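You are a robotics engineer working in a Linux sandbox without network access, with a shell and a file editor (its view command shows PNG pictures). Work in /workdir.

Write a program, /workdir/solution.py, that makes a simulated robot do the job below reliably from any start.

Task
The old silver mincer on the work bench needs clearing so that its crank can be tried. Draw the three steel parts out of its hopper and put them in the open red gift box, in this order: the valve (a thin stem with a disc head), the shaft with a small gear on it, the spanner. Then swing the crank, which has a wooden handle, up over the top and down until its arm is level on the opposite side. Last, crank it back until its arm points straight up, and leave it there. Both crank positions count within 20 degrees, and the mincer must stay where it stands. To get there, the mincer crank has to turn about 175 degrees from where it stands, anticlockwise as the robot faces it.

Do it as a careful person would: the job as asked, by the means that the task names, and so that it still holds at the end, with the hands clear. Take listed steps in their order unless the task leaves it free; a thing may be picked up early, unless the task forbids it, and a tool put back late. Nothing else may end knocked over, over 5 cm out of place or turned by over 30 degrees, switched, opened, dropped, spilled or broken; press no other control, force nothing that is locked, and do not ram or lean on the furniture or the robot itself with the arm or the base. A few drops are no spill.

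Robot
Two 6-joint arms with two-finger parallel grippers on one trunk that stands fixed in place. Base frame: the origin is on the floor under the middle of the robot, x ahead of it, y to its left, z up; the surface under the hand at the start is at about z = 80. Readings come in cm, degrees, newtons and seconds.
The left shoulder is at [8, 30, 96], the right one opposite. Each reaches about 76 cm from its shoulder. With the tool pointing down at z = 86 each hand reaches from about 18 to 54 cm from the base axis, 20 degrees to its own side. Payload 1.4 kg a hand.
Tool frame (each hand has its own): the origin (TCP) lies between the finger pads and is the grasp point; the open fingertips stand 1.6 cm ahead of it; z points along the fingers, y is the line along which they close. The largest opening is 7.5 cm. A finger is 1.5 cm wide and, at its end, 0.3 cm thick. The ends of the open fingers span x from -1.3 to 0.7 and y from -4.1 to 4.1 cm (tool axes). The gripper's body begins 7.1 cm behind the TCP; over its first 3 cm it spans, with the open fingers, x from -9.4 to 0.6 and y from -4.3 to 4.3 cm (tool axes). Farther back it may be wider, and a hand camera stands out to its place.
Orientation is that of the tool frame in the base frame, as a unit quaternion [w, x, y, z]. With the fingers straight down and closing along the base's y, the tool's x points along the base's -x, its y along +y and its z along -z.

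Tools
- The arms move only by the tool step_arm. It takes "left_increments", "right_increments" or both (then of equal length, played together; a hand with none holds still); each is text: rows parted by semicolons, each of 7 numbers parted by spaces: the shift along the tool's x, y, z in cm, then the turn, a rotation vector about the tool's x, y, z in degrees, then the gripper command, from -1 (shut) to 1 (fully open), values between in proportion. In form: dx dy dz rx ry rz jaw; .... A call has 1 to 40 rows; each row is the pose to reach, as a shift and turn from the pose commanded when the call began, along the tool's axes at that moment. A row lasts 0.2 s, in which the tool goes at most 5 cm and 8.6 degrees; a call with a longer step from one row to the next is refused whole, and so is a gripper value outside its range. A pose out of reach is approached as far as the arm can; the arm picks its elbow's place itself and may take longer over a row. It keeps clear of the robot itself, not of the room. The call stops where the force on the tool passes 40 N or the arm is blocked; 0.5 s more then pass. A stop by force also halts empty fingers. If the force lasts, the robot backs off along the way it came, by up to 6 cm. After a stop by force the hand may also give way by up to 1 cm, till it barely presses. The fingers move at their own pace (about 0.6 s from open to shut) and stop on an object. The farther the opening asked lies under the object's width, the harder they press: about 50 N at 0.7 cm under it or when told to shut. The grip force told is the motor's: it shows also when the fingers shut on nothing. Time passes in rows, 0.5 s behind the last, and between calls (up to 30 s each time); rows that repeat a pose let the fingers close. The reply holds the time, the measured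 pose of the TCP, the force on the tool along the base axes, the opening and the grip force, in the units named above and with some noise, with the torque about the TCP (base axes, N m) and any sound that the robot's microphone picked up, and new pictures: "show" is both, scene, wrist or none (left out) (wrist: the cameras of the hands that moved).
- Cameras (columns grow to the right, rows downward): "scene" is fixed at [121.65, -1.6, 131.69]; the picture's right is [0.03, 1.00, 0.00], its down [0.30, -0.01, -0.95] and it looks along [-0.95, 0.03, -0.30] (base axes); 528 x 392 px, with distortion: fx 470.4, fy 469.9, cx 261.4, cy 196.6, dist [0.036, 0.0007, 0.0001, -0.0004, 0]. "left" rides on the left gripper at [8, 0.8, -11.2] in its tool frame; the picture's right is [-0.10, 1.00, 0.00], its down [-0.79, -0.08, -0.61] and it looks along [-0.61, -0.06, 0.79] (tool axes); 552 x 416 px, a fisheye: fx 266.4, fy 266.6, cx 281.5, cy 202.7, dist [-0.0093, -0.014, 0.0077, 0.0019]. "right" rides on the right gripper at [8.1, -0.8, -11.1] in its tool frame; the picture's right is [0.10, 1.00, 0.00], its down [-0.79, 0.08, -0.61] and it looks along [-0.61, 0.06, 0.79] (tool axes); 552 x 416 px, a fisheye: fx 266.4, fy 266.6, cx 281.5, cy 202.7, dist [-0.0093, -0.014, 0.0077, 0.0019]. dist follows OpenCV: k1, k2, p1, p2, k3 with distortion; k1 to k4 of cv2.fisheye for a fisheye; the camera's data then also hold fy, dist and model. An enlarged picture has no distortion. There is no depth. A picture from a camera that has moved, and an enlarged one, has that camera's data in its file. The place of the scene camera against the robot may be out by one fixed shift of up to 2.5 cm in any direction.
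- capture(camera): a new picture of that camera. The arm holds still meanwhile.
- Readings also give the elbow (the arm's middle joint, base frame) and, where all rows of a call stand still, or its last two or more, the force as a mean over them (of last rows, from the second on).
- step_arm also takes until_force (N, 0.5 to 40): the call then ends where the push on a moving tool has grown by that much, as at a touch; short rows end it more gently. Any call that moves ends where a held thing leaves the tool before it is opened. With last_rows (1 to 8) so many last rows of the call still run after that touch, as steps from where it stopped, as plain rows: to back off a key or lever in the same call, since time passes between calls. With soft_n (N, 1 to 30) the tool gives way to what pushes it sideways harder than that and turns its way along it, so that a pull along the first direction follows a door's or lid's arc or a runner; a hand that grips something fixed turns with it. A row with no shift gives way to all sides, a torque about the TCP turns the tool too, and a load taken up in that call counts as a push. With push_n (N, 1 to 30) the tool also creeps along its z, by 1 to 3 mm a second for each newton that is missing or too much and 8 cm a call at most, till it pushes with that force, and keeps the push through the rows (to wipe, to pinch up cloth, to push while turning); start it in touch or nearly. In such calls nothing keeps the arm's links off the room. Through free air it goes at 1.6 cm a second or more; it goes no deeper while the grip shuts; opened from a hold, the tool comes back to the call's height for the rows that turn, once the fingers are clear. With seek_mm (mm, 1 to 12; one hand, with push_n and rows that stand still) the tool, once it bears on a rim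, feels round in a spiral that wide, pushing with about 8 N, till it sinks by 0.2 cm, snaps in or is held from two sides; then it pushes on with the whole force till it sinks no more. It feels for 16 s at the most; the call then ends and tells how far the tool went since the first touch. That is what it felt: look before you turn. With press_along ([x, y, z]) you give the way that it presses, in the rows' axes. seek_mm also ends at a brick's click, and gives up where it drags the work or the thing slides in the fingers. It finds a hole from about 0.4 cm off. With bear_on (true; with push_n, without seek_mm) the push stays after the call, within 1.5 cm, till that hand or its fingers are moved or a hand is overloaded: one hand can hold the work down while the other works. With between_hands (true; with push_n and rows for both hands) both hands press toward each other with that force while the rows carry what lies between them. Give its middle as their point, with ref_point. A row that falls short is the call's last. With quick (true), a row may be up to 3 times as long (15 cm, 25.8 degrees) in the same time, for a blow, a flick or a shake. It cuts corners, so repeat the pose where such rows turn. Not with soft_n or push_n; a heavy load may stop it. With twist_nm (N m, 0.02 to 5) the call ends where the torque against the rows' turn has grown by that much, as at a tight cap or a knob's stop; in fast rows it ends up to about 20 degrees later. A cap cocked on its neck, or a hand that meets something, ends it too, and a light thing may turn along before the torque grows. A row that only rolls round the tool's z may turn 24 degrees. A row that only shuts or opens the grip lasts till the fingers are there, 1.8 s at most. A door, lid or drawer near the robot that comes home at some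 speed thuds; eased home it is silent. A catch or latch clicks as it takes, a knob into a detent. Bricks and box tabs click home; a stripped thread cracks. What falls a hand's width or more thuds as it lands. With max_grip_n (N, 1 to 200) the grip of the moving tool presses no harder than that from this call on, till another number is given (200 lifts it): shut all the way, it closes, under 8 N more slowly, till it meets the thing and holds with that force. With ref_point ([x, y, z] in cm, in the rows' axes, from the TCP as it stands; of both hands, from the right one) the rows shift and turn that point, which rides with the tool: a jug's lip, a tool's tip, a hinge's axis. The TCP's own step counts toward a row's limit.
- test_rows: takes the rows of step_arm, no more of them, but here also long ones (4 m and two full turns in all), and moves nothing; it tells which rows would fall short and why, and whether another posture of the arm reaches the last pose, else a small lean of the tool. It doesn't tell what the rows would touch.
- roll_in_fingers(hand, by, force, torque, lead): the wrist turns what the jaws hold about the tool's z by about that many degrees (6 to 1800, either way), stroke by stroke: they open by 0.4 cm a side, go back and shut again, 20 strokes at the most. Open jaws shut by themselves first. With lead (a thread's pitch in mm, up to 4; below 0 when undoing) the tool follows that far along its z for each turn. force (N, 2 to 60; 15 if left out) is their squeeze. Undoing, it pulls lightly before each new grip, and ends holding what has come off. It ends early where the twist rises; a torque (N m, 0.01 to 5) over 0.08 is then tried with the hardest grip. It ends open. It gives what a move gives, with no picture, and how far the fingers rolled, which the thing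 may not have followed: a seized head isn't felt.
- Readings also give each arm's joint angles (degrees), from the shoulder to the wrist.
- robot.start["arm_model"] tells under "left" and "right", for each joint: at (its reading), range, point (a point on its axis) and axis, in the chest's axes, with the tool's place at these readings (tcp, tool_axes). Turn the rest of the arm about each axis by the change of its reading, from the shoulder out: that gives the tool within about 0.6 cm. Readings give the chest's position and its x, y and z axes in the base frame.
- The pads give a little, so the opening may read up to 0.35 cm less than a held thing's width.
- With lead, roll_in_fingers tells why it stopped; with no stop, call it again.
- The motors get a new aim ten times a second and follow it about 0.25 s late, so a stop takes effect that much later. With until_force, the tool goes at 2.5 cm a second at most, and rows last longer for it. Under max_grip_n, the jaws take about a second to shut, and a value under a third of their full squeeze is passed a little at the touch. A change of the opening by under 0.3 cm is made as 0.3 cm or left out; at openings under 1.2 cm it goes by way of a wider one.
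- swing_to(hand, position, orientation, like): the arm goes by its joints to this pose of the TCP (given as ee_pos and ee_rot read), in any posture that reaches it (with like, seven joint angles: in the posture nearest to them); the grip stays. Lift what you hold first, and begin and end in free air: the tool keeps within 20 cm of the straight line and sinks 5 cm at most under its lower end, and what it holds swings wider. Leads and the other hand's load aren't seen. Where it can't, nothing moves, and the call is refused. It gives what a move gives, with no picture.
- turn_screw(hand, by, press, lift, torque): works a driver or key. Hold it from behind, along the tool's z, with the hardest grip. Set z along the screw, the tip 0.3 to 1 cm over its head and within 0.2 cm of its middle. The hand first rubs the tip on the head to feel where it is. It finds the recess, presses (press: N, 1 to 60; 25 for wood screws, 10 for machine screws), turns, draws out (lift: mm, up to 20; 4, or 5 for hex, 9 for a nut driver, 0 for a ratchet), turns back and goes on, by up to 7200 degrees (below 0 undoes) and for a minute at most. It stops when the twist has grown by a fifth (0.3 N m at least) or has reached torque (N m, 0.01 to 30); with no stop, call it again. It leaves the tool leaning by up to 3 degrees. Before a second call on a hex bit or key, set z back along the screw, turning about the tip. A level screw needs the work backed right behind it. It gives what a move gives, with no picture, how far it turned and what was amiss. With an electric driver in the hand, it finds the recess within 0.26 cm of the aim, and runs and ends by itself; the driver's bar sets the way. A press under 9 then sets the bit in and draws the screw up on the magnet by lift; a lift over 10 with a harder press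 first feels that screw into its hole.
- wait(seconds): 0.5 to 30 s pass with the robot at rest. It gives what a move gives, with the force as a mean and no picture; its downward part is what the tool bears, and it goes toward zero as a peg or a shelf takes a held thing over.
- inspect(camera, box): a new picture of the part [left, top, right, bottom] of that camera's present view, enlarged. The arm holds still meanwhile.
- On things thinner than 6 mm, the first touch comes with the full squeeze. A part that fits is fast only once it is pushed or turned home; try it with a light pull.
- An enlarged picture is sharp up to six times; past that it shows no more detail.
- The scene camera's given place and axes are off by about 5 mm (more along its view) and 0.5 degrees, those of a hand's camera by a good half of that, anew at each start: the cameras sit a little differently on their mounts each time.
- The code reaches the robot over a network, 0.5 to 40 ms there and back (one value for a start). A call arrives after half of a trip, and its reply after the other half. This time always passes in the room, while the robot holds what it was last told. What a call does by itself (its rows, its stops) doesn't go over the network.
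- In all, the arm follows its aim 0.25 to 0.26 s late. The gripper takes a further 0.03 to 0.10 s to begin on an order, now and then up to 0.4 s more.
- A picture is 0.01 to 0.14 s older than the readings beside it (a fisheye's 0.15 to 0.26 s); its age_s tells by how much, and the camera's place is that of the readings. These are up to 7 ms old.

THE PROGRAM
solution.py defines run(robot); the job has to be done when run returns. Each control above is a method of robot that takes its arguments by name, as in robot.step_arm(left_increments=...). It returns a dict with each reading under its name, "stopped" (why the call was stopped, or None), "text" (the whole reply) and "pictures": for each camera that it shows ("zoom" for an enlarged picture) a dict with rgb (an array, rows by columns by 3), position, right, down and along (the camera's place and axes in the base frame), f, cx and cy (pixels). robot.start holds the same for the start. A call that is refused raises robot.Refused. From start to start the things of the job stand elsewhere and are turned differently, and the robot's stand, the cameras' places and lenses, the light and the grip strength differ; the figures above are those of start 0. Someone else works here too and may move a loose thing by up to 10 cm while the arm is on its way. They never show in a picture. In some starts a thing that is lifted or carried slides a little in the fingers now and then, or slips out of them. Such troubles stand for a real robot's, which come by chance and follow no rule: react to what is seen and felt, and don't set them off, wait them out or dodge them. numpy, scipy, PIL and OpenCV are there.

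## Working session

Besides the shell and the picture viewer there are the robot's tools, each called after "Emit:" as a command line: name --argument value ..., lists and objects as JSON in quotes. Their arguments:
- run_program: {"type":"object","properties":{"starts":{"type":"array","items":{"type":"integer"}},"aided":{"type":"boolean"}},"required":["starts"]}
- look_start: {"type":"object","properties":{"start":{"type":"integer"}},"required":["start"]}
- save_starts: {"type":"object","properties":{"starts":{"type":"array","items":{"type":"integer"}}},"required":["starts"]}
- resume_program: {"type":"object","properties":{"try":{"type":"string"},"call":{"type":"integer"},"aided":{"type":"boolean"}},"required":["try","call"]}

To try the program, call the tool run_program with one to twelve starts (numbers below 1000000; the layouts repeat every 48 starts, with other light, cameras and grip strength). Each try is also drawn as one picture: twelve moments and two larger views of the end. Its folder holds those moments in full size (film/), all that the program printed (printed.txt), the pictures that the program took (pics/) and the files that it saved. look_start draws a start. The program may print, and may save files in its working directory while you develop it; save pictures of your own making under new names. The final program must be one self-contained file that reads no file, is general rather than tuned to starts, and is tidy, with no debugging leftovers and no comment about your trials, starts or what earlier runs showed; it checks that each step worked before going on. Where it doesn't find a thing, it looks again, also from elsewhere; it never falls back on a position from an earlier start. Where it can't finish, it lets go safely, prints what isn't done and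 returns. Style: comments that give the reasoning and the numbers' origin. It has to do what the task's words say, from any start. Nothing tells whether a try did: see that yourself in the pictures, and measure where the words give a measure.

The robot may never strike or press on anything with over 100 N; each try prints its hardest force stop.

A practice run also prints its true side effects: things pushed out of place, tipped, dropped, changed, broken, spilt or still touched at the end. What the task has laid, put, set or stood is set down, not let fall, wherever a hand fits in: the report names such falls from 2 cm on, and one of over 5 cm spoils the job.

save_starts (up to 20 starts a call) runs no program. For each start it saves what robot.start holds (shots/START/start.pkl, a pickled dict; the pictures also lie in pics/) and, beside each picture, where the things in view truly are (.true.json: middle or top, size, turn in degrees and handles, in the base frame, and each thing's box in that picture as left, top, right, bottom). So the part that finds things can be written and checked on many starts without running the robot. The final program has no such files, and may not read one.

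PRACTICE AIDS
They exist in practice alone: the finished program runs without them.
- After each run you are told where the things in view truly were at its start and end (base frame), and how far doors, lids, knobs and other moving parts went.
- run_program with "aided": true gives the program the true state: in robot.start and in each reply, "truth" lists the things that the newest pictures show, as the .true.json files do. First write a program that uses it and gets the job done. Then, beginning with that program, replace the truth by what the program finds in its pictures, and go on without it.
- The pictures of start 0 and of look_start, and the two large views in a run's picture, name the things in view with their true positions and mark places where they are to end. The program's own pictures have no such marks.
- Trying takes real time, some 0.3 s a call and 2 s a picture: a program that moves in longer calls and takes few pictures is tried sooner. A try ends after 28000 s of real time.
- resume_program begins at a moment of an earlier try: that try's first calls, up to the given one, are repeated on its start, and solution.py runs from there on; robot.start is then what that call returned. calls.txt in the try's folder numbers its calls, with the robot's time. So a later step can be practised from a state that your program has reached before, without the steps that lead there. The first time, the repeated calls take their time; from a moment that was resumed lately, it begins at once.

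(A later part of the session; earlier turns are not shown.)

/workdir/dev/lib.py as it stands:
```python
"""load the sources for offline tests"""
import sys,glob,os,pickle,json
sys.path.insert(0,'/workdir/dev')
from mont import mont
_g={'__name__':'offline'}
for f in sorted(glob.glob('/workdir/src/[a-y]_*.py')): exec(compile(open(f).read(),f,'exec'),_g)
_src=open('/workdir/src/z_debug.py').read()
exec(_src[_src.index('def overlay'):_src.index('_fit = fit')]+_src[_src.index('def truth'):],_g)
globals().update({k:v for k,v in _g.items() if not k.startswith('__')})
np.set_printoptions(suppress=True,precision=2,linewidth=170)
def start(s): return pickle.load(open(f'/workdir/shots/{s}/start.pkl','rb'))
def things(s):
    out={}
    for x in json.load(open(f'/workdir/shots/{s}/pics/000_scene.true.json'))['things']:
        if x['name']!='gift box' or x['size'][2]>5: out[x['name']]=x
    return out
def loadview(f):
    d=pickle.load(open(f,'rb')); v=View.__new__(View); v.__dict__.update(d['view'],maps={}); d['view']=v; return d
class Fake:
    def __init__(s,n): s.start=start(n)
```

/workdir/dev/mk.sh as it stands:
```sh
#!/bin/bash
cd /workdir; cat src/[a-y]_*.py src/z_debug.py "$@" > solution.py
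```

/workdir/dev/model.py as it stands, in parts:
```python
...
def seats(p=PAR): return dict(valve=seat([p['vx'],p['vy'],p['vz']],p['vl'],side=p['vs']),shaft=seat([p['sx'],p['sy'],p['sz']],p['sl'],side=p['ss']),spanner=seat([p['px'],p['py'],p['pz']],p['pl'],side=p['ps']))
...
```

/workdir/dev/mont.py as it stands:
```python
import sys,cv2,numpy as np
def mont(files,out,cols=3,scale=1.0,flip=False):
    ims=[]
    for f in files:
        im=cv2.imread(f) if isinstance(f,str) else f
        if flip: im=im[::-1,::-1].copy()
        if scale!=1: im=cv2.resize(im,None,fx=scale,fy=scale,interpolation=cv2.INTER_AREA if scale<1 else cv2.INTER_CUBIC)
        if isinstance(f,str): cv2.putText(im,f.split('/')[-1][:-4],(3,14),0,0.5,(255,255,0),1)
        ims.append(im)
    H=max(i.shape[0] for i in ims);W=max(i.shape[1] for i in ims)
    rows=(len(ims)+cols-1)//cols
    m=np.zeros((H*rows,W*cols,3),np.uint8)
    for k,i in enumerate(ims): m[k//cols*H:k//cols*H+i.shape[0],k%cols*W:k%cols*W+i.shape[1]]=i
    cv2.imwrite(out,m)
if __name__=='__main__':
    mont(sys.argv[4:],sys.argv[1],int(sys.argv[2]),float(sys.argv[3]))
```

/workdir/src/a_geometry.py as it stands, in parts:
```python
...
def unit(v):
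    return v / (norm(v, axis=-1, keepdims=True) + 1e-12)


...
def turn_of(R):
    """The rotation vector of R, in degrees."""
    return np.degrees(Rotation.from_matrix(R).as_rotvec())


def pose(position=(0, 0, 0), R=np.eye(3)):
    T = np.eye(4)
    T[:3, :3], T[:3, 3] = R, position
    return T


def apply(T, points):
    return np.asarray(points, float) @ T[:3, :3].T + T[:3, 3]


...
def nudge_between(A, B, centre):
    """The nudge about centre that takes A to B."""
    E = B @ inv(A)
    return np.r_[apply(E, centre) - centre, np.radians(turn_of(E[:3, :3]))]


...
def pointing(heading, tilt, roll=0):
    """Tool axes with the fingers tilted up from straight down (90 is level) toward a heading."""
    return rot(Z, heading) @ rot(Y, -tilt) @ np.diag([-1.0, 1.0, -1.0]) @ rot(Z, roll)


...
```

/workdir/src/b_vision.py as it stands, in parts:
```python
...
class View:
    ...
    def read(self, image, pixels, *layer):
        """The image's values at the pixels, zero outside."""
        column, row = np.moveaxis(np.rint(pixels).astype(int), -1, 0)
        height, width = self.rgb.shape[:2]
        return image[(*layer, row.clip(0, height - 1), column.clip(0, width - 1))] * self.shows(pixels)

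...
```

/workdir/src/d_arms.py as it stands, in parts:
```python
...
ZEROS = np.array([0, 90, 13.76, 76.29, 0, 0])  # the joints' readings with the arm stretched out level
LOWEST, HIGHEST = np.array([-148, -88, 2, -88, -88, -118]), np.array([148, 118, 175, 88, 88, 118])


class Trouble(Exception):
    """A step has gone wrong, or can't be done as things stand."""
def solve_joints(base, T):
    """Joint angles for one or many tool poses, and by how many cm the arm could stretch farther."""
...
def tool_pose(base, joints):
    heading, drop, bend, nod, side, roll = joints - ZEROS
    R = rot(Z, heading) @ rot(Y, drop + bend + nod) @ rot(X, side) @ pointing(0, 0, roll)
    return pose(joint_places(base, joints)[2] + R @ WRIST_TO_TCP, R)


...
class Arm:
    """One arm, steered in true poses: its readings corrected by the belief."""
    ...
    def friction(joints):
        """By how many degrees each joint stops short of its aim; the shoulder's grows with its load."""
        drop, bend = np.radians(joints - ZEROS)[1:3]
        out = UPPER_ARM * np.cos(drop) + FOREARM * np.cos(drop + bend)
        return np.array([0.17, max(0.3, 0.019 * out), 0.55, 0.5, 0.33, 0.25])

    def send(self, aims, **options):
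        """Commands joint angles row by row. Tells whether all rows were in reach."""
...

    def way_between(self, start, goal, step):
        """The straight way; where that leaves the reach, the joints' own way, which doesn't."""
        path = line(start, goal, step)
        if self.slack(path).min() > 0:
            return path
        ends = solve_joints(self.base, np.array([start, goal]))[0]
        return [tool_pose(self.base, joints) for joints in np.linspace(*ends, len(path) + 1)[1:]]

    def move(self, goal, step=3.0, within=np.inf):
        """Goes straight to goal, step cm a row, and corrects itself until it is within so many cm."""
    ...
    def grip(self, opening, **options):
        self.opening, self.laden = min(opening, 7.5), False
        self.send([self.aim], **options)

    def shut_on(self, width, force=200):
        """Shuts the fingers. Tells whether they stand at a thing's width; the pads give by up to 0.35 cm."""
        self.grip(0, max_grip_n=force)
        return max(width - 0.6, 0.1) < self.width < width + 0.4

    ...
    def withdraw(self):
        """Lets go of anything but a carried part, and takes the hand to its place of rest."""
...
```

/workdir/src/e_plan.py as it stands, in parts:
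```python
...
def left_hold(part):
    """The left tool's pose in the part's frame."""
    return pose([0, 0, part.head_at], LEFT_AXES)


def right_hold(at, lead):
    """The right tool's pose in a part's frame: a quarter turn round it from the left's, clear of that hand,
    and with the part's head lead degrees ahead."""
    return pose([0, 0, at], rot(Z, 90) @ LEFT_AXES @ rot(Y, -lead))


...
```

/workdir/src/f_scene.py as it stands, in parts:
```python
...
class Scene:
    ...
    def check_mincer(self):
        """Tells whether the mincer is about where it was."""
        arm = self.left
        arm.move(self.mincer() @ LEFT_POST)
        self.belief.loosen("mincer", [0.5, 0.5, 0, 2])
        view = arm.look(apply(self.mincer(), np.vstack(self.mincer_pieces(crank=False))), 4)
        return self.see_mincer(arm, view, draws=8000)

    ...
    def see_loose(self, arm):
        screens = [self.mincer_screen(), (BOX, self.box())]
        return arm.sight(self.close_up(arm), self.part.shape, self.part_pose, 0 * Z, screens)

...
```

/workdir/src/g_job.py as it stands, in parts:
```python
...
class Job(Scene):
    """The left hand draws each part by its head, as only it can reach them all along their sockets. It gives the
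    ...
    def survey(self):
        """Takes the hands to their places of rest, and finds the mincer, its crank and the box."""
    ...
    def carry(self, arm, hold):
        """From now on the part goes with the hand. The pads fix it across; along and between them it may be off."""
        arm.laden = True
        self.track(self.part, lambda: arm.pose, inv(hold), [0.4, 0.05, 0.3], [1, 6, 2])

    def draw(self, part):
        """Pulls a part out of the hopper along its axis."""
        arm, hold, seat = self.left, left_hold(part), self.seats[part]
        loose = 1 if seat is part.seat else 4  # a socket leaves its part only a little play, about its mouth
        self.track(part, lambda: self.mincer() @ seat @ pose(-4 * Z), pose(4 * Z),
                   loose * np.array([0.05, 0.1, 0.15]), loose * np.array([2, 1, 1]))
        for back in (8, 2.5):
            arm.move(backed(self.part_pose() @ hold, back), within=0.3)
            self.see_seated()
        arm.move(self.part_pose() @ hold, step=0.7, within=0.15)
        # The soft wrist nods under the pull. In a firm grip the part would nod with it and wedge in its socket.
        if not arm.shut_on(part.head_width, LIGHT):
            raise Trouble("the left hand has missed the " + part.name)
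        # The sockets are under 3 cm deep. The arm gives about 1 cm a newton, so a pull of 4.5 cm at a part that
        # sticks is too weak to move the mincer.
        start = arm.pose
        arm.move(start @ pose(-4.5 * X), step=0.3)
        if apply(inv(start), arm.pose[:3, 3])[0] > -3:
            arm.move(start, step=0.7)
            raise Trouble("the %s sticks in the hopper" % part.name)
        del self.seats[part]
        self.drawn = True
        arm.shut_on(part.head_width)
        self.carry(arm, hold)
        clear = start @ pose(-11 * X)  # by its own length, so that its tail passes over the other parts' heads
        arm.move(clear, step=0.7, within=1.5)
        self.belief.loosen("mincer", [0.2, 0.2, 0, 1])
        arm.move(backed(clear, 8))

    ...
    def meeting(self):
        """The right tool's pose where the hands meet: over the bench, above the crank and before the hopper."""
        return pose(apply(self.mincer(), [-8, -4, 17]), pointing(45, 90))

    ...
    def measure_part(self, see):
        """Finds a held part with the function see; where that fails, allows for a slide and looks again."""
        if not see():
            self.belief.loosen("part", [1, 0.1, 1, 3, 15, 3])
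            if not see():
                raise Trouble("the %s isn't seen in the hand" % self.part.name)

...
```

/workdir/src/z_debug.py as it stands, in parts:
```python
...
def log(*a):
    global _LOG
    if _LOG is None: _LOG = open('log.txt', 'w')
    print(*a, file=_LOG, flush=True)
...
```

Emit:
resume_program --try "016_start2029" --call 68

```text
start 2029: the program ran to its end; ended at 98 s after 14 calls; force stops 0; side effects: pinion shaft is still touched; picture: runs/018_start2029/film.png
truly, at the start (base frame, cm): engine valve middle [63.3, 5.3, 97.8], turned 65.0 degrees; gift box middle [52.7, -40.4, 84.8], turned -59.0 degrees; pinion shaft middle [59.8, 1.8, 98.0], turned 65.0 degrees; old spanner middle [62.0, 5.2, 97.5], turned 65.0 degrees; mincer crank middle [52.6, -6.6, 91.9], turned to -56.8 degrees (shut 0.0, open 360.0); strap drawer middle [55.7, -30.0, 66.9], slid to 0.0 (shut 0.0, open 32.0); tag drawer middle [55.7, 20.5, 66.9], slid to 0.0 (shut 0.0, open 32.0); ribbon bracelet middle [67.5, 29.0, 81.1], turned -90.0 degrees; leather key fob middle [70.0, -25.9, 80.3], turned -90.0 degrees; brown fob key ring middle [70.0, -21.8, 80.3], turned to -0.1 degrees (shut -120.0, open 120.0); mincer ornament middle [65.8, 4.9, 87.8], turned 90.0 degrees; corded bracelet middle [70.0, -44.0, 80.8], turned -90.0 degrees; sponge middle [70.0, 45.0, 81.6]; care card middle [68.5, -12.2, 80.1], turned -90.0 degrees; mincer ring nut middle [67.3, 5.1, 90.7], turned to 0.0 degrees (shut 0.0, open 120.0); leather key fob middle [76.5, -25.9, 80.3], turned -90.0 degrees
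truly, at the end (base frame, cm): engine valve middle [52.3, -40.4, 81.4], turned -49.0 degrees; gift box middle [52.7, -40.4, 84.8], turned -59.0 degrees; pinion shaft middle [59.7, 1.7, 98.2], turned 62.0 degrees; old spanner middle [62.1, 5.2, 97.5], turned 65.0 degrees; mincer crank middle [52.5, -6.6, 91.5], turned to -58.6 degrees (shut 0.0, open 360.0); mincer ornament middle [65.8, 4.9, 87.8], turned 90.0 degrees; mincer ring nut middle [67.3, 5.1, 90.7], turned to 0.0 degrees (shut 0.0, open 120.0); care card middle [68.5, -12.2, 80.1], turned -90.0 degrees; brown fob key ring middle [70.0, -21.8, 80.3], turned to -0.1 degrees (shut -120.0, open 120.0); ink pad middle [84.0, -15.0, 80.8], turned -90.0 degrees; ribbon bracelet middle [67.5, 29.0, 81.1], turned -90.0 degrees; leather key fob middle [70.0, -25.9, 80.3], turned -90.0 degrees; corded bracelet middle [70.0, -44.0, 80.8], turned -90.0 degrees; braided bracelet middle [90.0, 2.5, 81.3], turned -90.0 degrees; velvet tray middle [90.0, 7.0, 81.1], turned -90.0 degrees; woven bracelet middle [90.0, 11.5, 81.6], turned -90.0 degrees
truly, parts that move: mincer crank turns from 0 (shut) to 360 (open) degrees: -56.8 at the start, -58.6 to -56.8 on the way, -58.6 at the end; strap drawer slides from 0 (shut) to 320 (open) mm: 0 at the start, 0 to 0 on the way, 0 at the end; tag drawer slides from 0 (shut) to 320 (open) mm: 0 at the start, 0 to 0 on the way, 0 at the end; brown fob key ring turns from -120 (shut) to 120 (open) degrees: -0.1 at the start, -0.1 to -0.1 on the way, -0.1 at the end; mincer ring nut turns from 0 (shut) to 120 (open) degrees: 0 at the start, 0 to 0 on the way, 0 at the end
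 [ 0.3 -0.1  0.  -1.3  2.5  0.1  0. ] w 0.77 56.0 
2.1 87.6 p [-0.18 -0.27  0.17] r [0.6 1.8 0.2] F [ 4.2 -0.4  1.4] M [ 0.03 -0.18 -0.09] dq [ 0.4 -0.4  0.  -1.7  3.9  0.2  0. ] w 0.77 55.9 
2.8 88.6 p [-0.24 -0.29  0.15] r [0.7 2.8 0.3] F [ 4.7 -0.1  3.2] M [ 0.06 -0.24 -0.1 ] dq [ 0.5 -0.8  0.  -2.3  6.1  0.5  0. ] w 0.77 55.9 
3.5 89.5 p [-0.26 -0.31  0.02] r [0.8 3.9 0.4] F [5.2 0.6 1.2] M [-0.01 -0.19 -0.12] dq [ 0.6 -1.3  0.  -2.8  8.1  0.9  0. ] w 0.77 56.3 
4.2 90.5 p [-0.29 -0.33 -0.01] r [1.  4.8 0.6] F [ 5.  -0.   0.8] M [ 0.1  -0.21 -0.1 ] dq [ 0.7 -1.6  0.  -3.4  9.8  1.1  0. ] w 0.77 55.6 
4.9 91.4 p [-0.37 -0.37 -0.1 ] r [0.9 5.8 0.7] F [ 6.4 -0.4  2.2] M [ 0.02 -0.25 -0.07] dq [ 0.8 -2.   0.  -3.9 11.7  1.4  0.1] w 0.77 55.7 
5.6 92.4 p [-0.41 -0.4  -0.11] r [0.8 6.8 0.8] F [6.9 0.4 2.6] M [ 0.   -0.26 -0.06] dq [ 1.  -2.2  0.  -4.6 13.6  1.9  0.1] w 0.77 55.9 
6.3 93.3 p [-0.47 -0.4  -0.13] r [1.1 7.8 1. ] F [ 7.5 -0.3  2.2] M [ 0.03 -0.26 -0.13] dq [ 1.1 -2.4  0.  -5.5 15.7  2.1  0.1] w 0.77 56.1 
7.0 94.3 p [-0.54 -0.42 -0.23] r [1.  8.9 1.2] F [ 9.7 -0.7  3.7] M [ 0.04 -0.29 -0.12] dq [ 1.2 -2.7  0.  -6.1 17.7  2.5  0.2] w 0.77 55.6 
7.7 95.2 p [-0.58 -0.44 -0.27] r [0.9 9.8 1.3] F [8.3 0.5 3.5] M [ 0.06 -0.27 -0.15] dq [ 1.4 -2.9  0.  -6.9 19.6  3.   0.2] w 0.77 55.5 
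8.4 96.2 p [-0.62 -0.47 -0.29] r [ 1.1 10.9  1.4] F [10.3 -0.2  1.7] M [ 0.04 -0.26 -0.17] dq [ 1.5 -3.   0.  -7.9 21.7  3.2  0.2] w 0.77 56.0 
9.1 97.1 p [-0.68 -0.49 -0.32] r [ 1.2 11.6  1.6] F [9.7 0.4 2.7] M [ 0.04 -0.25 -0.16] dq [ 1.6 -3.1  0.  -8.6 23.3  3.5  0.2] w 0.77 55.9 
9.8 98.1 p [-0.72 -0.53 -0.36] r [ 1.3 12.8  1.8] F [11.   1.  -3.8] M [ 0.01 -0.37 -0.19] dq [ 1.8 -3.1  0.  -9.8 25.8  3.9  0.3] w 0.77 55.2 
clock: 98.1
left_ee_pos: [58.45, 0.52, 102.88]
left_ee_rot: [0.64, 0.257, 0.723, -0.035]
left_wrist_force: [-1.5, 4.8, -10.6]
left_torque: [-0.32, -0.24, -0.11]
left_width: 0.77
left_grasp_force: 55.2
left_joint angles: [33.3, 26.6, 0.0, 96.3, -22.4, 100.5, -14.5]
left_elbow: [17.5, 22.4, 119.59]
right_ee_pos: [42.99, -38.7, 105.0]
right_ee_rot: [0.212, 0.137, 0.967, -0.022]
right_wrist_force: [0.0, 1.1, -1.6]
right_torque: [-0.05, -0.06, -0.02]
right_width: 7.51
right_grasp_force: 0.1
right_joint angles: [-13.5, 12.5, 0.0, 75.3, 67.6, 90.1, 2.6]
right_elbow: [13.49, -31.8, 121.81]
left joints allow a turn about the tool's z of: [100.0, -130.0]
chest position: [0.01, -0.0, 96.01]
chest axes: [[1.0, 0.0, -0.0003], [0.0, 1.0, 0.0], [0.0003, 0.0, 1.0]]
```

Emit:
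resume_program --try "017_start2029" --call 21

```text
start 2029: the program ran to its end; ended at 44 s after 14 calls; force stops 0; side effects: engine valve is still touched; picture: runs/019_start2029/film.png
truly, at the start (base frame, cm): engine valve middle [63.3, 5.3, 97.8], turned 65.0 degrees; gift box middle [52.7, -40.4, 84.8], turned -59.0 degrees; pinion shaft middle [59.8, 1.8, 98.0], turned 65.0 degrees; old spanner middle [62.0, 5.2, 97.5], turned 65.0 degrees; mincer crank middle [52.6, -6.6, 91.9], turned to -56.8 degrees (shut 0.0, open 360.0); strap drawer middle [55.7, -30.0, 66.9], slid to 0.0 (shut 0.0, open 32.0); tag drawer middle [55.7, 20.5, 66.9], slid to 0.0 (shut 0.0, open 32.0); ribbon bracelet middle [67.5, 29.0, 81.1], turned -90.0 degrees; leather key fob middle [70.0, -25.9, 80.3], turned -90.0 degrees; brown fob key ring middle [70.0, -21.8, 80.3], turned to -0.1 degrees (shut -120.0, open 120.0); mincer ornament middle [65.8, 4.9, 87.8], turned 90.0 degrees; corded bracelet middle [70.0, -44.0, 80.8], turned -90.0 degrees; sponge middle [70.0, 45.0, 81.6]; care card middle [68.5, -12.2, 80.1], turned -90.0 degrees; mincer ring nut middle [67.3, 5.1, 90.7], turned to 0.0 degrees (shut 0.0, open 120.0); leather key fob middle [76.5, -25.9, 80.3], turned -90.0 degrees
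truly, at the end (base frame, cm): engine valve middle [63.2, 5.8, 98.1], turned 66.0 degrees; gift box middle [52.7, -40.4, 84.8], turned -59.0 degrees; pinion shaft middle [59.9, 1.8, 98.0], turned 65.0 degrees; old spanner middle [62.1, 5.3, 97.5], turned 65.0 degrees; mincer crank middle [52.6, -6.6, 91.8], turned to -57.5 degrees (shut 0.0, open 360.0); mincer ring nut middle [67.3, 5.1, 90.7], turned to 0.0 degrees (shut 0.0, open 120.0); mincer ornament middle [65.8, 4.9, 87.8], turned 90.0 degrees; ribbon bracelet middle [67.5, 29.0, 81.1], turned -90.0 degrees; care card middle [68.5, -12.2, 80.1], turned -90.0 degrees; box lid middle [79.2, 26.0, 83.2], turned -86.0 degrees; woven bracelet middle [90.0, 11.5, 81.6], turned -90.0 degrees; braided bracelet middle [90.0, 2.5, 81.3], turned -90.0 degrees; velvet tray middle [90.0, 7.0, 81.1], turned -90.0 degrees; ink pad middle [84.0, -15.0, 80.8], turned -90.0 degrees; brown fob key ring middle [70.0, -21.8, 80.3], turned to -0.1 degrees (shut -120.0, open 120.0); tag drawer middle [55.7, 20.5, 66.9], slid to 0.0 (shut 0.0, open 32.0)
truly, parts that move: mincer crank turns from 0 (shut) to 360 (open) degrees: -56.8 at the start, -57.5 to -56.8 on the way, -57.5 at the end; strap drawer slides from 0 (shut) to 320 (open) mm: 0 at the start, 0 to 0 on the way, 0 at the end; tag drawer slides from 0 (shut) to 320 (open) mm: 0 at the start, 0 to 0 on the way, 0 at the end; brown fob key ring turns from -120 (shut) to 120 (open) degrees: -0.1 at the start, -0.1 to -0.1 on the way, -0.1 at the end; mincer ring nut turns from 0 (shut) to 120 (open) degrees: 0 at the start, 0 to 0 on the way, 0 at the end
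-0.1] w 3.37 13.9 
2.1 33.5 p [-0.21  0.29  0.16] r [-0.5  1.6 -0.1] F [ 2.9 -0.5 -0.8] M [ 0.02 -0.14  0.1 ] dq [-0.5 -0.2  0.  -1.7  3.4 -0.7 -0.1] w 3.37 13.7 
2.8 34.5 p [-0.3   0.3   0.08] r [-0.4  2.6 -0.3] F [4.1 0.2 1.3] M [-0.05 -0.14  0.09] dq [-0.7 -0.6  0.  -2.1  5.3 -1.4 -0.1] w 3.37 13.5 
3.5 35.4 p [-0.37  0.35  0.05] r [-0.4  3.6 -0.4] F [ 5.1  0.6 -0.2] M [ 0.   -0.13  0.08] dq [-1.  -0.9  0.  -2.8  7.  -2.3 -0.1] w 3.37 14.1 
4.2 36.4 p [-0.39  0.38 -0.03] r [-0.5  4.6 -0.6] F [ 5.1 -0.2 -2. ] M [-0.02 -0.15  0.07] dq [-1.2 -1.2  0.  -3.4  8.9 -2.7 -0.1] w 3.37 13.9 
4.9 37.3 p [-0.48  0.39 -0.09] r [-0.4  5.6 -0.6] F [5.7 0.7 1.8] M [-0.   -0.14  0.11] dq [-1.5 -1.5  0.  -3.9 10.6 -3.6 -0.1] w 3.37 14.4 
5.6 38.2 p [-0.54  0.43 -0.13] r [-0.5  6.6 -0.9] F [5.8 0.3 1.5] M [-0.04 -0.08  0.15] dq [-1.7 -1.6  0.  -4.7 12.5 -4.1 -0.1] w 3.37 13.7 
6.3 39.2 p [-0.62  0.46 -0.17] r [-0.5  7.7 -1.1] F [ 6.6 -0.7  0.8] M [-0.04 -0.02  0.09] dq [-1.9 -1.8  0.  -5.5 14.5 -4.8 -0.1] w 3.37 13.9 
7.0 40.1 p [-0.69  0.49 -0.25] r [-0.7  8.7 -1.3] F [ 5.5 -1.4 -2.3] M [-0.01 -0.01  0.07] dq [-2.1 -2.   0.  -6.3 16.4 -5.4 -0.1] w 3.37 14.3 
7.7 41.1 p [-0.8   0.53 -0.28] r [-0.8  9.6 -1.6] F [ 9.5  0.9 -1.9] M [-0.03 -0.18  0.13] dq [-2.3 -2.1  0.  -7.1 18.3 -6.  -0.1] w 3.35 13.7 
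8.4 42.0 p [-0.88  0.57 -0.31] r [-0.6 10.5 -1.8] F [ 7.6 -1.6  1. ] M [-0.01 -0.01  0.09] dq [-2.6 -2.2  0.  -7.8 19.9 -6.7 -0.1] w 3.35 13.8 
9.1 43.0 p [-0.98  0.59 -0.34] r [-0.9 11.5 -2. ] F [ 9.  -0.6  0.4] M [-0.02 -0.08  0.1 ] dq [-2.8 -2.2  0.  -9.  22.1 -7.2 -0.1] w 3.35 13.6 
9.8 43.9 p [-1.06  0.67 -0.37] r [-1.2 12.4 -2.3] F [ 9.9 -1.   0.4] M [-0.06 -0.14  0.08] dq [-3.  -2.3  0.  -9.9 24.  -7.7 -0.1] w 3.35 13.4 
clock: 43.9
left_ee_pos: [63.75, 8.33, 103.81]
left_ee_rot: [0.569, 0.005, 0.759, -0.318]
left_wrist_force: [-1.5, -5.1, -8.4]
left_torque: [0.03, -0.12, 0.12]
left_width: 3.35
left_grasp_force: 13.4
left_joint angles: [14.9, 30.0, 0.0, 91.2, -22.3, 75.3, 26.5]
left_elbow: [20.72, 26.09, 118.9]
right_ee_pos: [40.11, -30.01, 108.0]
right_ee_rot: [0.292, 0.0, 0.957, -0.002]
right_wrist_force: [-0.9, 0.2, -1.4]
right_torque: [-0.02, -0.05, 0.06]
right_width: 7.51
right_grasp_force: 0.1
right_joint angles: [0.1, -3.4, 0.0, 88.5, 60.9, 90.2, 0.1]
right_elbow: [6.51, -29.99, 122.38]
left joints allow a turn about the tool's z of: [140.0, -90.0]
chest position: [-0.0, -0.01, 96.01]
chest axes: [[1.0, 0.0, -0.0001], [0.0, 1.0, 0.0001], [0.0001, -0.0001, 1.0]]
```

Emit:
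resume_program --try "017_start2029" --call 172

```text
start 2029: the program ran to its end; ended at 257 s after 14 calls; force stops 0; side effects: engine valve on the floor; picture: runs/020_start2029/film.png
truly, at the start (base frame, cm): engine valve middle [63.3, 5.3, 97.8], turned 65.0 degrees; gift box middle [52.7, -40.4, 84.8], turned -59.0 degrees; pinion shaft middle [59.8, 1.8, 98.0], turned 65.0 degrees; old spanner middle [62.0, 5.2, 97.5], turned 65.0 degrees; mincer crank middle [52.6, -6.6, 91.9], turned to -56.8 degrees (shut 0.0, open 360.0); strap drawer middle [55.7, -30.0, 66.9], slid to 0.0 (shut 0.0, open 32.0); tag drawer middle [55.7, 20.5, 66.9], slid to 0.0 (shut 0.0, open 32.0); ribbon bracelet middle [67.5, 29.0, 81.1], turned -90.0 degrees; leather key fob middle [70.0, -25.9, 80.3], turned -90.0 degrees; brown fob key ring middle [70.0, -21.8, 80.3], turned to -0.1 degrees (shut -120.0, open 120.0); mincer ornament middle [65.8, 4.9, 87.8], turned 90.0 degrees; corded bracelet middle [70.0, -44.0, 80.8], turned -90.0 degrees; sponge middle [70.0, 45.0, 81.6]; care card middle [68.5, -12.2, 80.1], turned -90.0 degrees; mincer ring nut middle [67.3, 5.1, 90.7], turned to 0.0 degrees (shut 0.0, open 120.0); leather key fob middle [76.5, -25.9, 80.3], turned -90.0 degrees
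truly, at the end (base frame, cm): engine valve middle [-13.8, 46.4, 1.0], turned 163.0 degrees; gift box middle [52.7, -40.4, 84.8], turned -59.0 degrees; pinion shaft middle [53.4, -40.9, 81.6], turned -102.0 degrees; old spanner middle [62.1, 5.2, 97.5], turned 65.0 degrees; mincer crank middle [52.6, -6.6, 91.7], turned to -57.9 degrees (shut 0.0, open 360.0); mincer ring nut middle [67.3, 5.1, 90.7], turned to 0.0 degrees (shut 0.0, open 120.0); mincer ornament middle [65.8, 4.9, 87.8], turned 90.0 degrees; care card middle [68.5, -12.2, 80.1], turned -90.0 degrees; ribbon bracelet middle [67.5, 29.0, 81.1], turned -90.0 degrees; corded bracelet middle [70.0, -44.0, 80.8], turned -90.0 degrees; box lid middle [79.2, 26.0, 83.2], turned -86.0 degrees; leather key fob middle [70.0, -25.9, 80.3], turned -90.0 degrees; woven bracelet middle [90.0, 11.5, 81.6], turned -90.0 degrees; braided bracelet middle [90.0, 2.5, 81.3], turned -90.0 degrees; velvet tray middle [90.0, 7.0, 81.1], turned -90.0 degrees; ink pad middle [84.0, -15.0, 80.8], turned -90.0 degrees
truly, parts that move: mincer crank turns from 0 (shut) to 360 (open) degrees: -56.8 at the start, -57.9 to -56.8 on the way, -57.9 at the end; strap drawer slides from 0 (shut) to 320 (open) mm: 0 at the start, 0 to 0 on the way, 0 at the end; tag drawer slides from 0 (shut) to 320 (open) mm: 0 at the start, 0 to 0 on the way, 0 at the end; brown fob key ring turns from -120 (shut) to 120 (open) degrees: -0.1 at the start, -0.1 to -0.1 on the way, -0.1 at the end; mincer ring nut turns from 0 (shut) to 120 (open) degrees: 0 at the start, 0 to 0 on the way, 0 at the end; press ram slides from 0 (shut) to 30 (open) mm: 0 at the start, 0 to 0 on the way, 0 at the end
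-1. ] M [-0.04 -0.1  -0.01] dq [-0.2 -1.   0.  -0.9  3.4 -0.1  0. ] w 2.23 7.3 
2.8 247.1 p [-1.33  0.08  0.12] r [-0.3  1.2  0.1] F [ 3.   0.4 -0.2] M [ 0.01 -0.07 -0.01] dq [-0.3 -2.   0.  -1.7  4.9 -0.2  0. ] w 2.2 9.5 
3.5 248.1 p [-1.89  0.08  0.06] r [-0.4  1.2  0. ] F [3.1 0.3 0.1] M [-0.08 -0.03 -0.03] dq [-0.4 -2.7  0.  -2.1  6.  -0.3  0. ] w 2.03 0.1 
4.2 249.2 p [-2.69 -0.12  0.12] r [-0.2  0.6  0.1] F [ 0.7 -1.1 -1. ] M [ 0.01 -0.07  0.02] dq [-0.3 -3.3  0.  -2.5  6.6 -0.2 -0.1] w 0.0 2.3 stopped in row 2 (left hand): the held thing left the tool; the commanded pose is now the measured one
4.9 250.2 p [-2.4  -0.02  0.09] r [-0.4  1.6  0.1] F [ 2.9 -0.8 -0.4] M [ 0.01 -0.04  0.01] dq [-0.4 -3.4  0.  -2.6  7.7 -0.2 -0.1] w 0.0 3.0 
5.6 251.1 p [-3.03 -0.02  0.15] r [-0.5  1.5  0.1] F [2.7 0.2 0.1] M [-0.03 -0.09 -0.01] dq [-0.5 -4.   0.  -3.3  8.9 -0.2 -0.1] w 0.0 2.3 
6.3 252.1 p [-3.68 -0.09  0.15] r [-0.5  1.6  0.1] F [ 3.   0.2 -0.4] M [ 0.01 -0.08  0.01] dq [-0.5 -4.7  0.  -4.  10.3 -0.3 -0.1] w 0.0 2.6 
7.0 253.0 p [-4.48 -0.05  0.2 ] r [-0.4  1.4  0.2] F [ 3.  -0.1 -1. ] M [-0.   -0.1   0.01] dq [-0.7 -5.3  0.  -4.8 11.6 -0.4 -0.1] w 0.0 2.7 
7.7 254.0 p [-5.05 -0.03  0.16] r [-0.5  1.4  0.1] F [ 2.8  0.2 -0.3] M [-0.03 -0.07 -0.04] dq [-0.9 -6.   0.  -5.3 12.8 -0.5 -0.1] w 0.0 2.5 
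8.4 254.9 p [-5.77 -0.01  0.16] r [-0.5  1.5  0.1] F [ 2.7  0.2 -0.1] M [-0.03 -0.12 -0.01] dq [-1.  -6.6  0.  -6.1 14.3 -0.7 -0.1] w 0.0 2.6 
9.1 255.9 p [-6.54 -0.08  0.22] r [-0.4  1.4  0.2] F [ 2.5 -0.9 -0.3] M [-0.03 -0.12  0.03] dq [-1.1 -7.2  0.  -7.1 15.8 -0.8 -0.1] w 0.0 2.7 
9.8 256.8 p [-7.16  0.02  0.25] r [-0.6  1.5  0.2] F [ 2.  -0.1 -0.1] M [-0.01 -0.1   0.01] dq [-1.3 -7.6  0.  -8.  17.1 -1.  -0.1] w 0.0 2.8 
clock: 256.8
left_ee_pos: [61.91, 7.05, 110.05]
left_ee_rot: [0.7, 0.084, 0.681, -0.199]
left_wrist_force: [-0.1, -0.4, -2.0]
left_torque: [-0.03, -0.09, 0.03]
left_width: 0.0
left_grasp_force: 2.8
left_joint angles: [21.2, 22.5, 0.0, 98.3, -34.3, 88.2, 9.0]
left_elbow: [17.31, 25.59, 120.39]
right_ee_pos: [44.1, -38.71, 105.11]
right_ee_rot: [0.239, 0.103, 0.965, -0.034]
right_wrist_force: [1.1, 1.4, 0.8]
right_torque: [-0.01, -0.04, 0.01]
right_width: 7.47
right_grasp_force: 0.0
right_joint angles: [-12.4, 11.7, 0.0, 77.1, 63.3, 90.9, -0.5]
right_elbow: [13.19, -31.6, 121.91]
left joints allow a turn about the tool's z of: [120.0, -100.0]
chest position: [-0.01, -0.0, 96.01]
chest axes: [[1.0, 0.0, 0.0], [0.0, 1.0, 0.0], [0.0, 0.0, 1.0]]
```

```bash
cd /workdir/dev && cat > k1.py <<'E'
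from lib import *
import re
base=np.array([6,30,96])
def jac(q):
    T=tool_pose(base,q); J=[]
    for i in range(6):
        d=np.zeros(6); d[i]=0.01
        J.append(nudge_between(T,tool_pose(base,q+d),T[:3,3])/np.radians(0.01)*[.01,.01,.01,1,1,1])
    return np.array(J).T
if __name__=='__main__':
  for run in ('018','019'):
    txt=open(glob.glob('/workdir/runs/%s*/printed.txt'%run)[0]).read()
    g=lambda n: np.array(json.loads(re.search(n+r': (\[.*\])',txt)[1]))
    w,x,y,z=g('left_ee_rot'); Te=pose(g('left_ee_pos'),Rotation.from_quat([x,y,z,w]).as_matrix())
    L=[[np.array(v.split(),float) for v in re.findall(r'\[(.*?)\]',l)] for l in txt.split('\n') if ' dq ' in l]
    E=lambda l: pose(l[0],rot(l[1],norm(l[1])))
    T0=Te@inv(E(L[-1])); A=[];B=[]
    for k,l in enumerate(L):
        q=solve_joints(base,T0@E(l))[0]; c=solve_joints(base,T0@pose([-.7*k,0,0]))[0]
        tau=-jac(q).T@np.r_[T0[:3,:3]@l[2],T0[:3,:3]@l[3]]
        A.append(c-q);B.append(tau)
        if k%2==0: print(k,'lead',c-q,'tau',tau)
    A=np.array(A);B=np.array(B)
    print([round(np.polyfit(np.radians(A[:,i]),B[:,i],1)[0],1) for i in range(6)])
E
python k1.py
```

```text
0 lead [0. 0. 0. 0. 0. 0.] tau [ 0.51  0.44 -0.47 -0.02  0.03  0.12]
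2 lead [-0.23 -1.39  0.13  0.06  0.43  0.05] tau [ 0.05 -0.94 -0.95 -0.39  0.01  0.08]
4 lead [-0.5  -2.12 -0.12 -0.67  0.46  0.08] tau [-0.68 -2.58 -1.27 -0.68 -0.02  0.1 ]
6 lead [-0.79 -2.57 -0.66 -1.71  0.53  0.07] tau [-0.65 -2.67 -1.88 -0.9  -0.03  0.09]
8 lead [-0.86 -3.15 -0.97 -2.74 -0.1   0.21] tau [-1.33 -3.68 -2.29 -1.09 -0.22  0.04]
10 lead [-1.1  -3.58 -1.26 -4.14 -0.2   0.18] tau [-1.12 -5.44 -3.42 -1.61 -0.07  0.14]
12 lead [-1.33 -4.19 -1.52 -5.26 -0.37  0.37] tau [-1.42 -5.63 -4.04 -1.86 -0.18  0.17]
14 lead [-1.57 -4.75 -1.91 -6.24 -0.43  0.36] tau [-1.96 -5.48 -5.14 -2.31 -0.46  0.15]
[np.float64(79.9), np.float64(75.8), np.float64(99.1), np.float64(14.7), np.float64(13.7), np.float64(8.7)]
0 lead [0. 0. 0. 0. 0. 0.] tau [ 0.2   0.5  -0.2   0.03  0.15  0.03]
2 lead [ 0.45 -1.18 -0.16  0.39 -0.54 -0.04] tau [ 0.69 -0.89 -1.09 -0.39  0.19 -0.07]
4 lead [ 0.8  -1.8  -0.45 -0.28  0.01 -0.1 ] tau [ 0.96 -2.19 -1.4  -0.71  0.13 -0.1 ]
6 lead [ 1.14 -2.25 -0.85 -1.29  0.48 -0.15] tau [ 1.35 -2.45 -2.3  -1.03  0.35 -0.06]
8 lead [ 1.46 -2.67 -1.18 -2.38  1.06 -0.25] tau [ 1.42 -3.16 -2.14 -1.06  0.23 -0.16]
10 lead [ 1.8  -3.01 -1.49 -3.76  1.48 -0.33] tau [ 2.17 -2.42 -2.43 -1.15  0.62 -0.01]
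12 lead [ 2.06 -3.51 -1.86 -4.5   2.13 -0.31] tau [ 3.   -3.61 -2.7  -1.3   0.68 -0.03]
14 lead [ 2.5  -3.88 -2.12 -5.92  2.01 -0.35] tau [ 3.17 -4.87 -3.79 -1.76  0.63 -0.03]
[np.float64(67.1), np.float64(73.3), np.float64(84.5), np.float64(13.2), np.float64(11.2), np.float64(3.7)]
```

```bash
cd /workdir && python - <<'E'
import re
p='src/d_arms.py'; s=open(p).read()
s=s.replace('''LOWEST, HIGHEST = np.array([-148, -88, 2, -88, -88, -118]), np.array([148, 118, 175, 88, 88, 118])
''','''LOWEST, HIGHEST = np.array([-148, -88, 2, -88, -88, -118]), np.array([148, 118, 175, 88, 88, 118])
STIFFNESS = np.array([80, 80, 80, 10, 10, 10])  # N m a radian: the force readings against the joints' lag
''')
s=s.replace('''    def way_between(self, start, goal, step):''','''    def pull(self, path, force):
        """Goes through true poses, each joint led so that a hand that is held back pulls with a force along them.
        A plain move pulls askew then, as the arm is twice as stiff sideways as upward, and the wrist nods."""
        goals = solve_joints(self.base, np.array(path))[0] - self.offsets
        along = unit(path[-1][:3, 3] - path[0][:3, 3])
        levers = np.array([tool_pose(self.base, self.joints + self.offsets + turn)[:3, 3] for turn in np.eye(6)])
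        torques = force * np.degrees(levers - self.pose[:3, 3]) @ along / 100
        self.way = np.sign(goals[-1] - goals[0])
        self.send(list(goals + self.sag + self.way * self.friction(self.joints) + np.degrees(torques / STIFFNESS)))

    def way_between(self, start, goal, step):''')
open(p,'w').write(s)
p='src/g_job.py'; s=open(p).read()
a=s.index("        # The soft wrist nods under the pull."); b=s.index("        del self.seats[part]\n        self.drawn")
s=s[:a]+'''        if not arm.shut_on(part.head_width):
            raise Trouble("the left hand has missed the " + part.name)
        start = arm.pose
        if not self.ease_out(start):
            raise Trouble("the %s sticks in the hopper" % part.name)
'''+s[b:]
s=s.replace("        arm.shut_on(part.head_width)\n        self.carry(arm, hold)\n        clear","        self.carry(arm, hold)\n        clear")
s=s.replace('''    def draw(self, part):''','''    def ease_out(self, start):
        """Pulls the left hand up from start until its part has left the socket, which is under 3 cm deep."""
        arm = self.left

        def risen():
            return -apply(inv(start), arm.pose[:3, 3])[0]

        for force in (2, 2, 3, 3, 4, 4, 5, 5):
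            arm.pull([start @ pose(-(risen() + by) * X) for by in np.arange(0, 1.6, 0.25)], force)
            if risen() > 4:
                return True
        return False

    def draw(self, part):''')
open(p,'w').write(s)
E
cat > dev/x_draw.py <<'E'

_pull = Arm.pull
_S = {}
def pull(self, path, force):
    _pull(self, path, force)
    E = inv(_S['start']) @ self.pose; r = self.reply
    log('PULL %s f%.0f p %s r %s F %s' % (_S['name'], force, E[:3, 3], turn_of(E[:3, :3]).round(1), (E[:3,:3] @ self.pose[:3, :3].T @ r['left_wrist_force']).round(1)))
Arm.pull = pull
_ease = Job.ease_out
def ease(self, start):
    _S.update(start=start, name=self.part.name); return _ease(self, start)
Job.ease_out = ease
KEEP = False
def run(robot):
    j = Job(robot); j.survey()
    for part in PARTS:
        try:
            j.draw(part)
            j.left.move(j.meeting() @ inv(right_hold(part.waist_at, LEAD)) @ left_hold(part), within=0.6)
            j.measure_part(lambda: j.see_loose(j.left)); log('HELD', part.name, j.belief['part'])
            j.left.move(pose([45, 45, 92], pointing(0, 45))); j.left.grip(7.5)
        except Trouble as t:
            log('FAIL', t); j.left.withdraw()
            if part in j.seats: return
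    j.check_mincer(); log('MINCER', j.belief['mincer'])
E
bash dev/mk.sh dev/x_draw.py && python -c "import solution"
```

```text
(no output)
```

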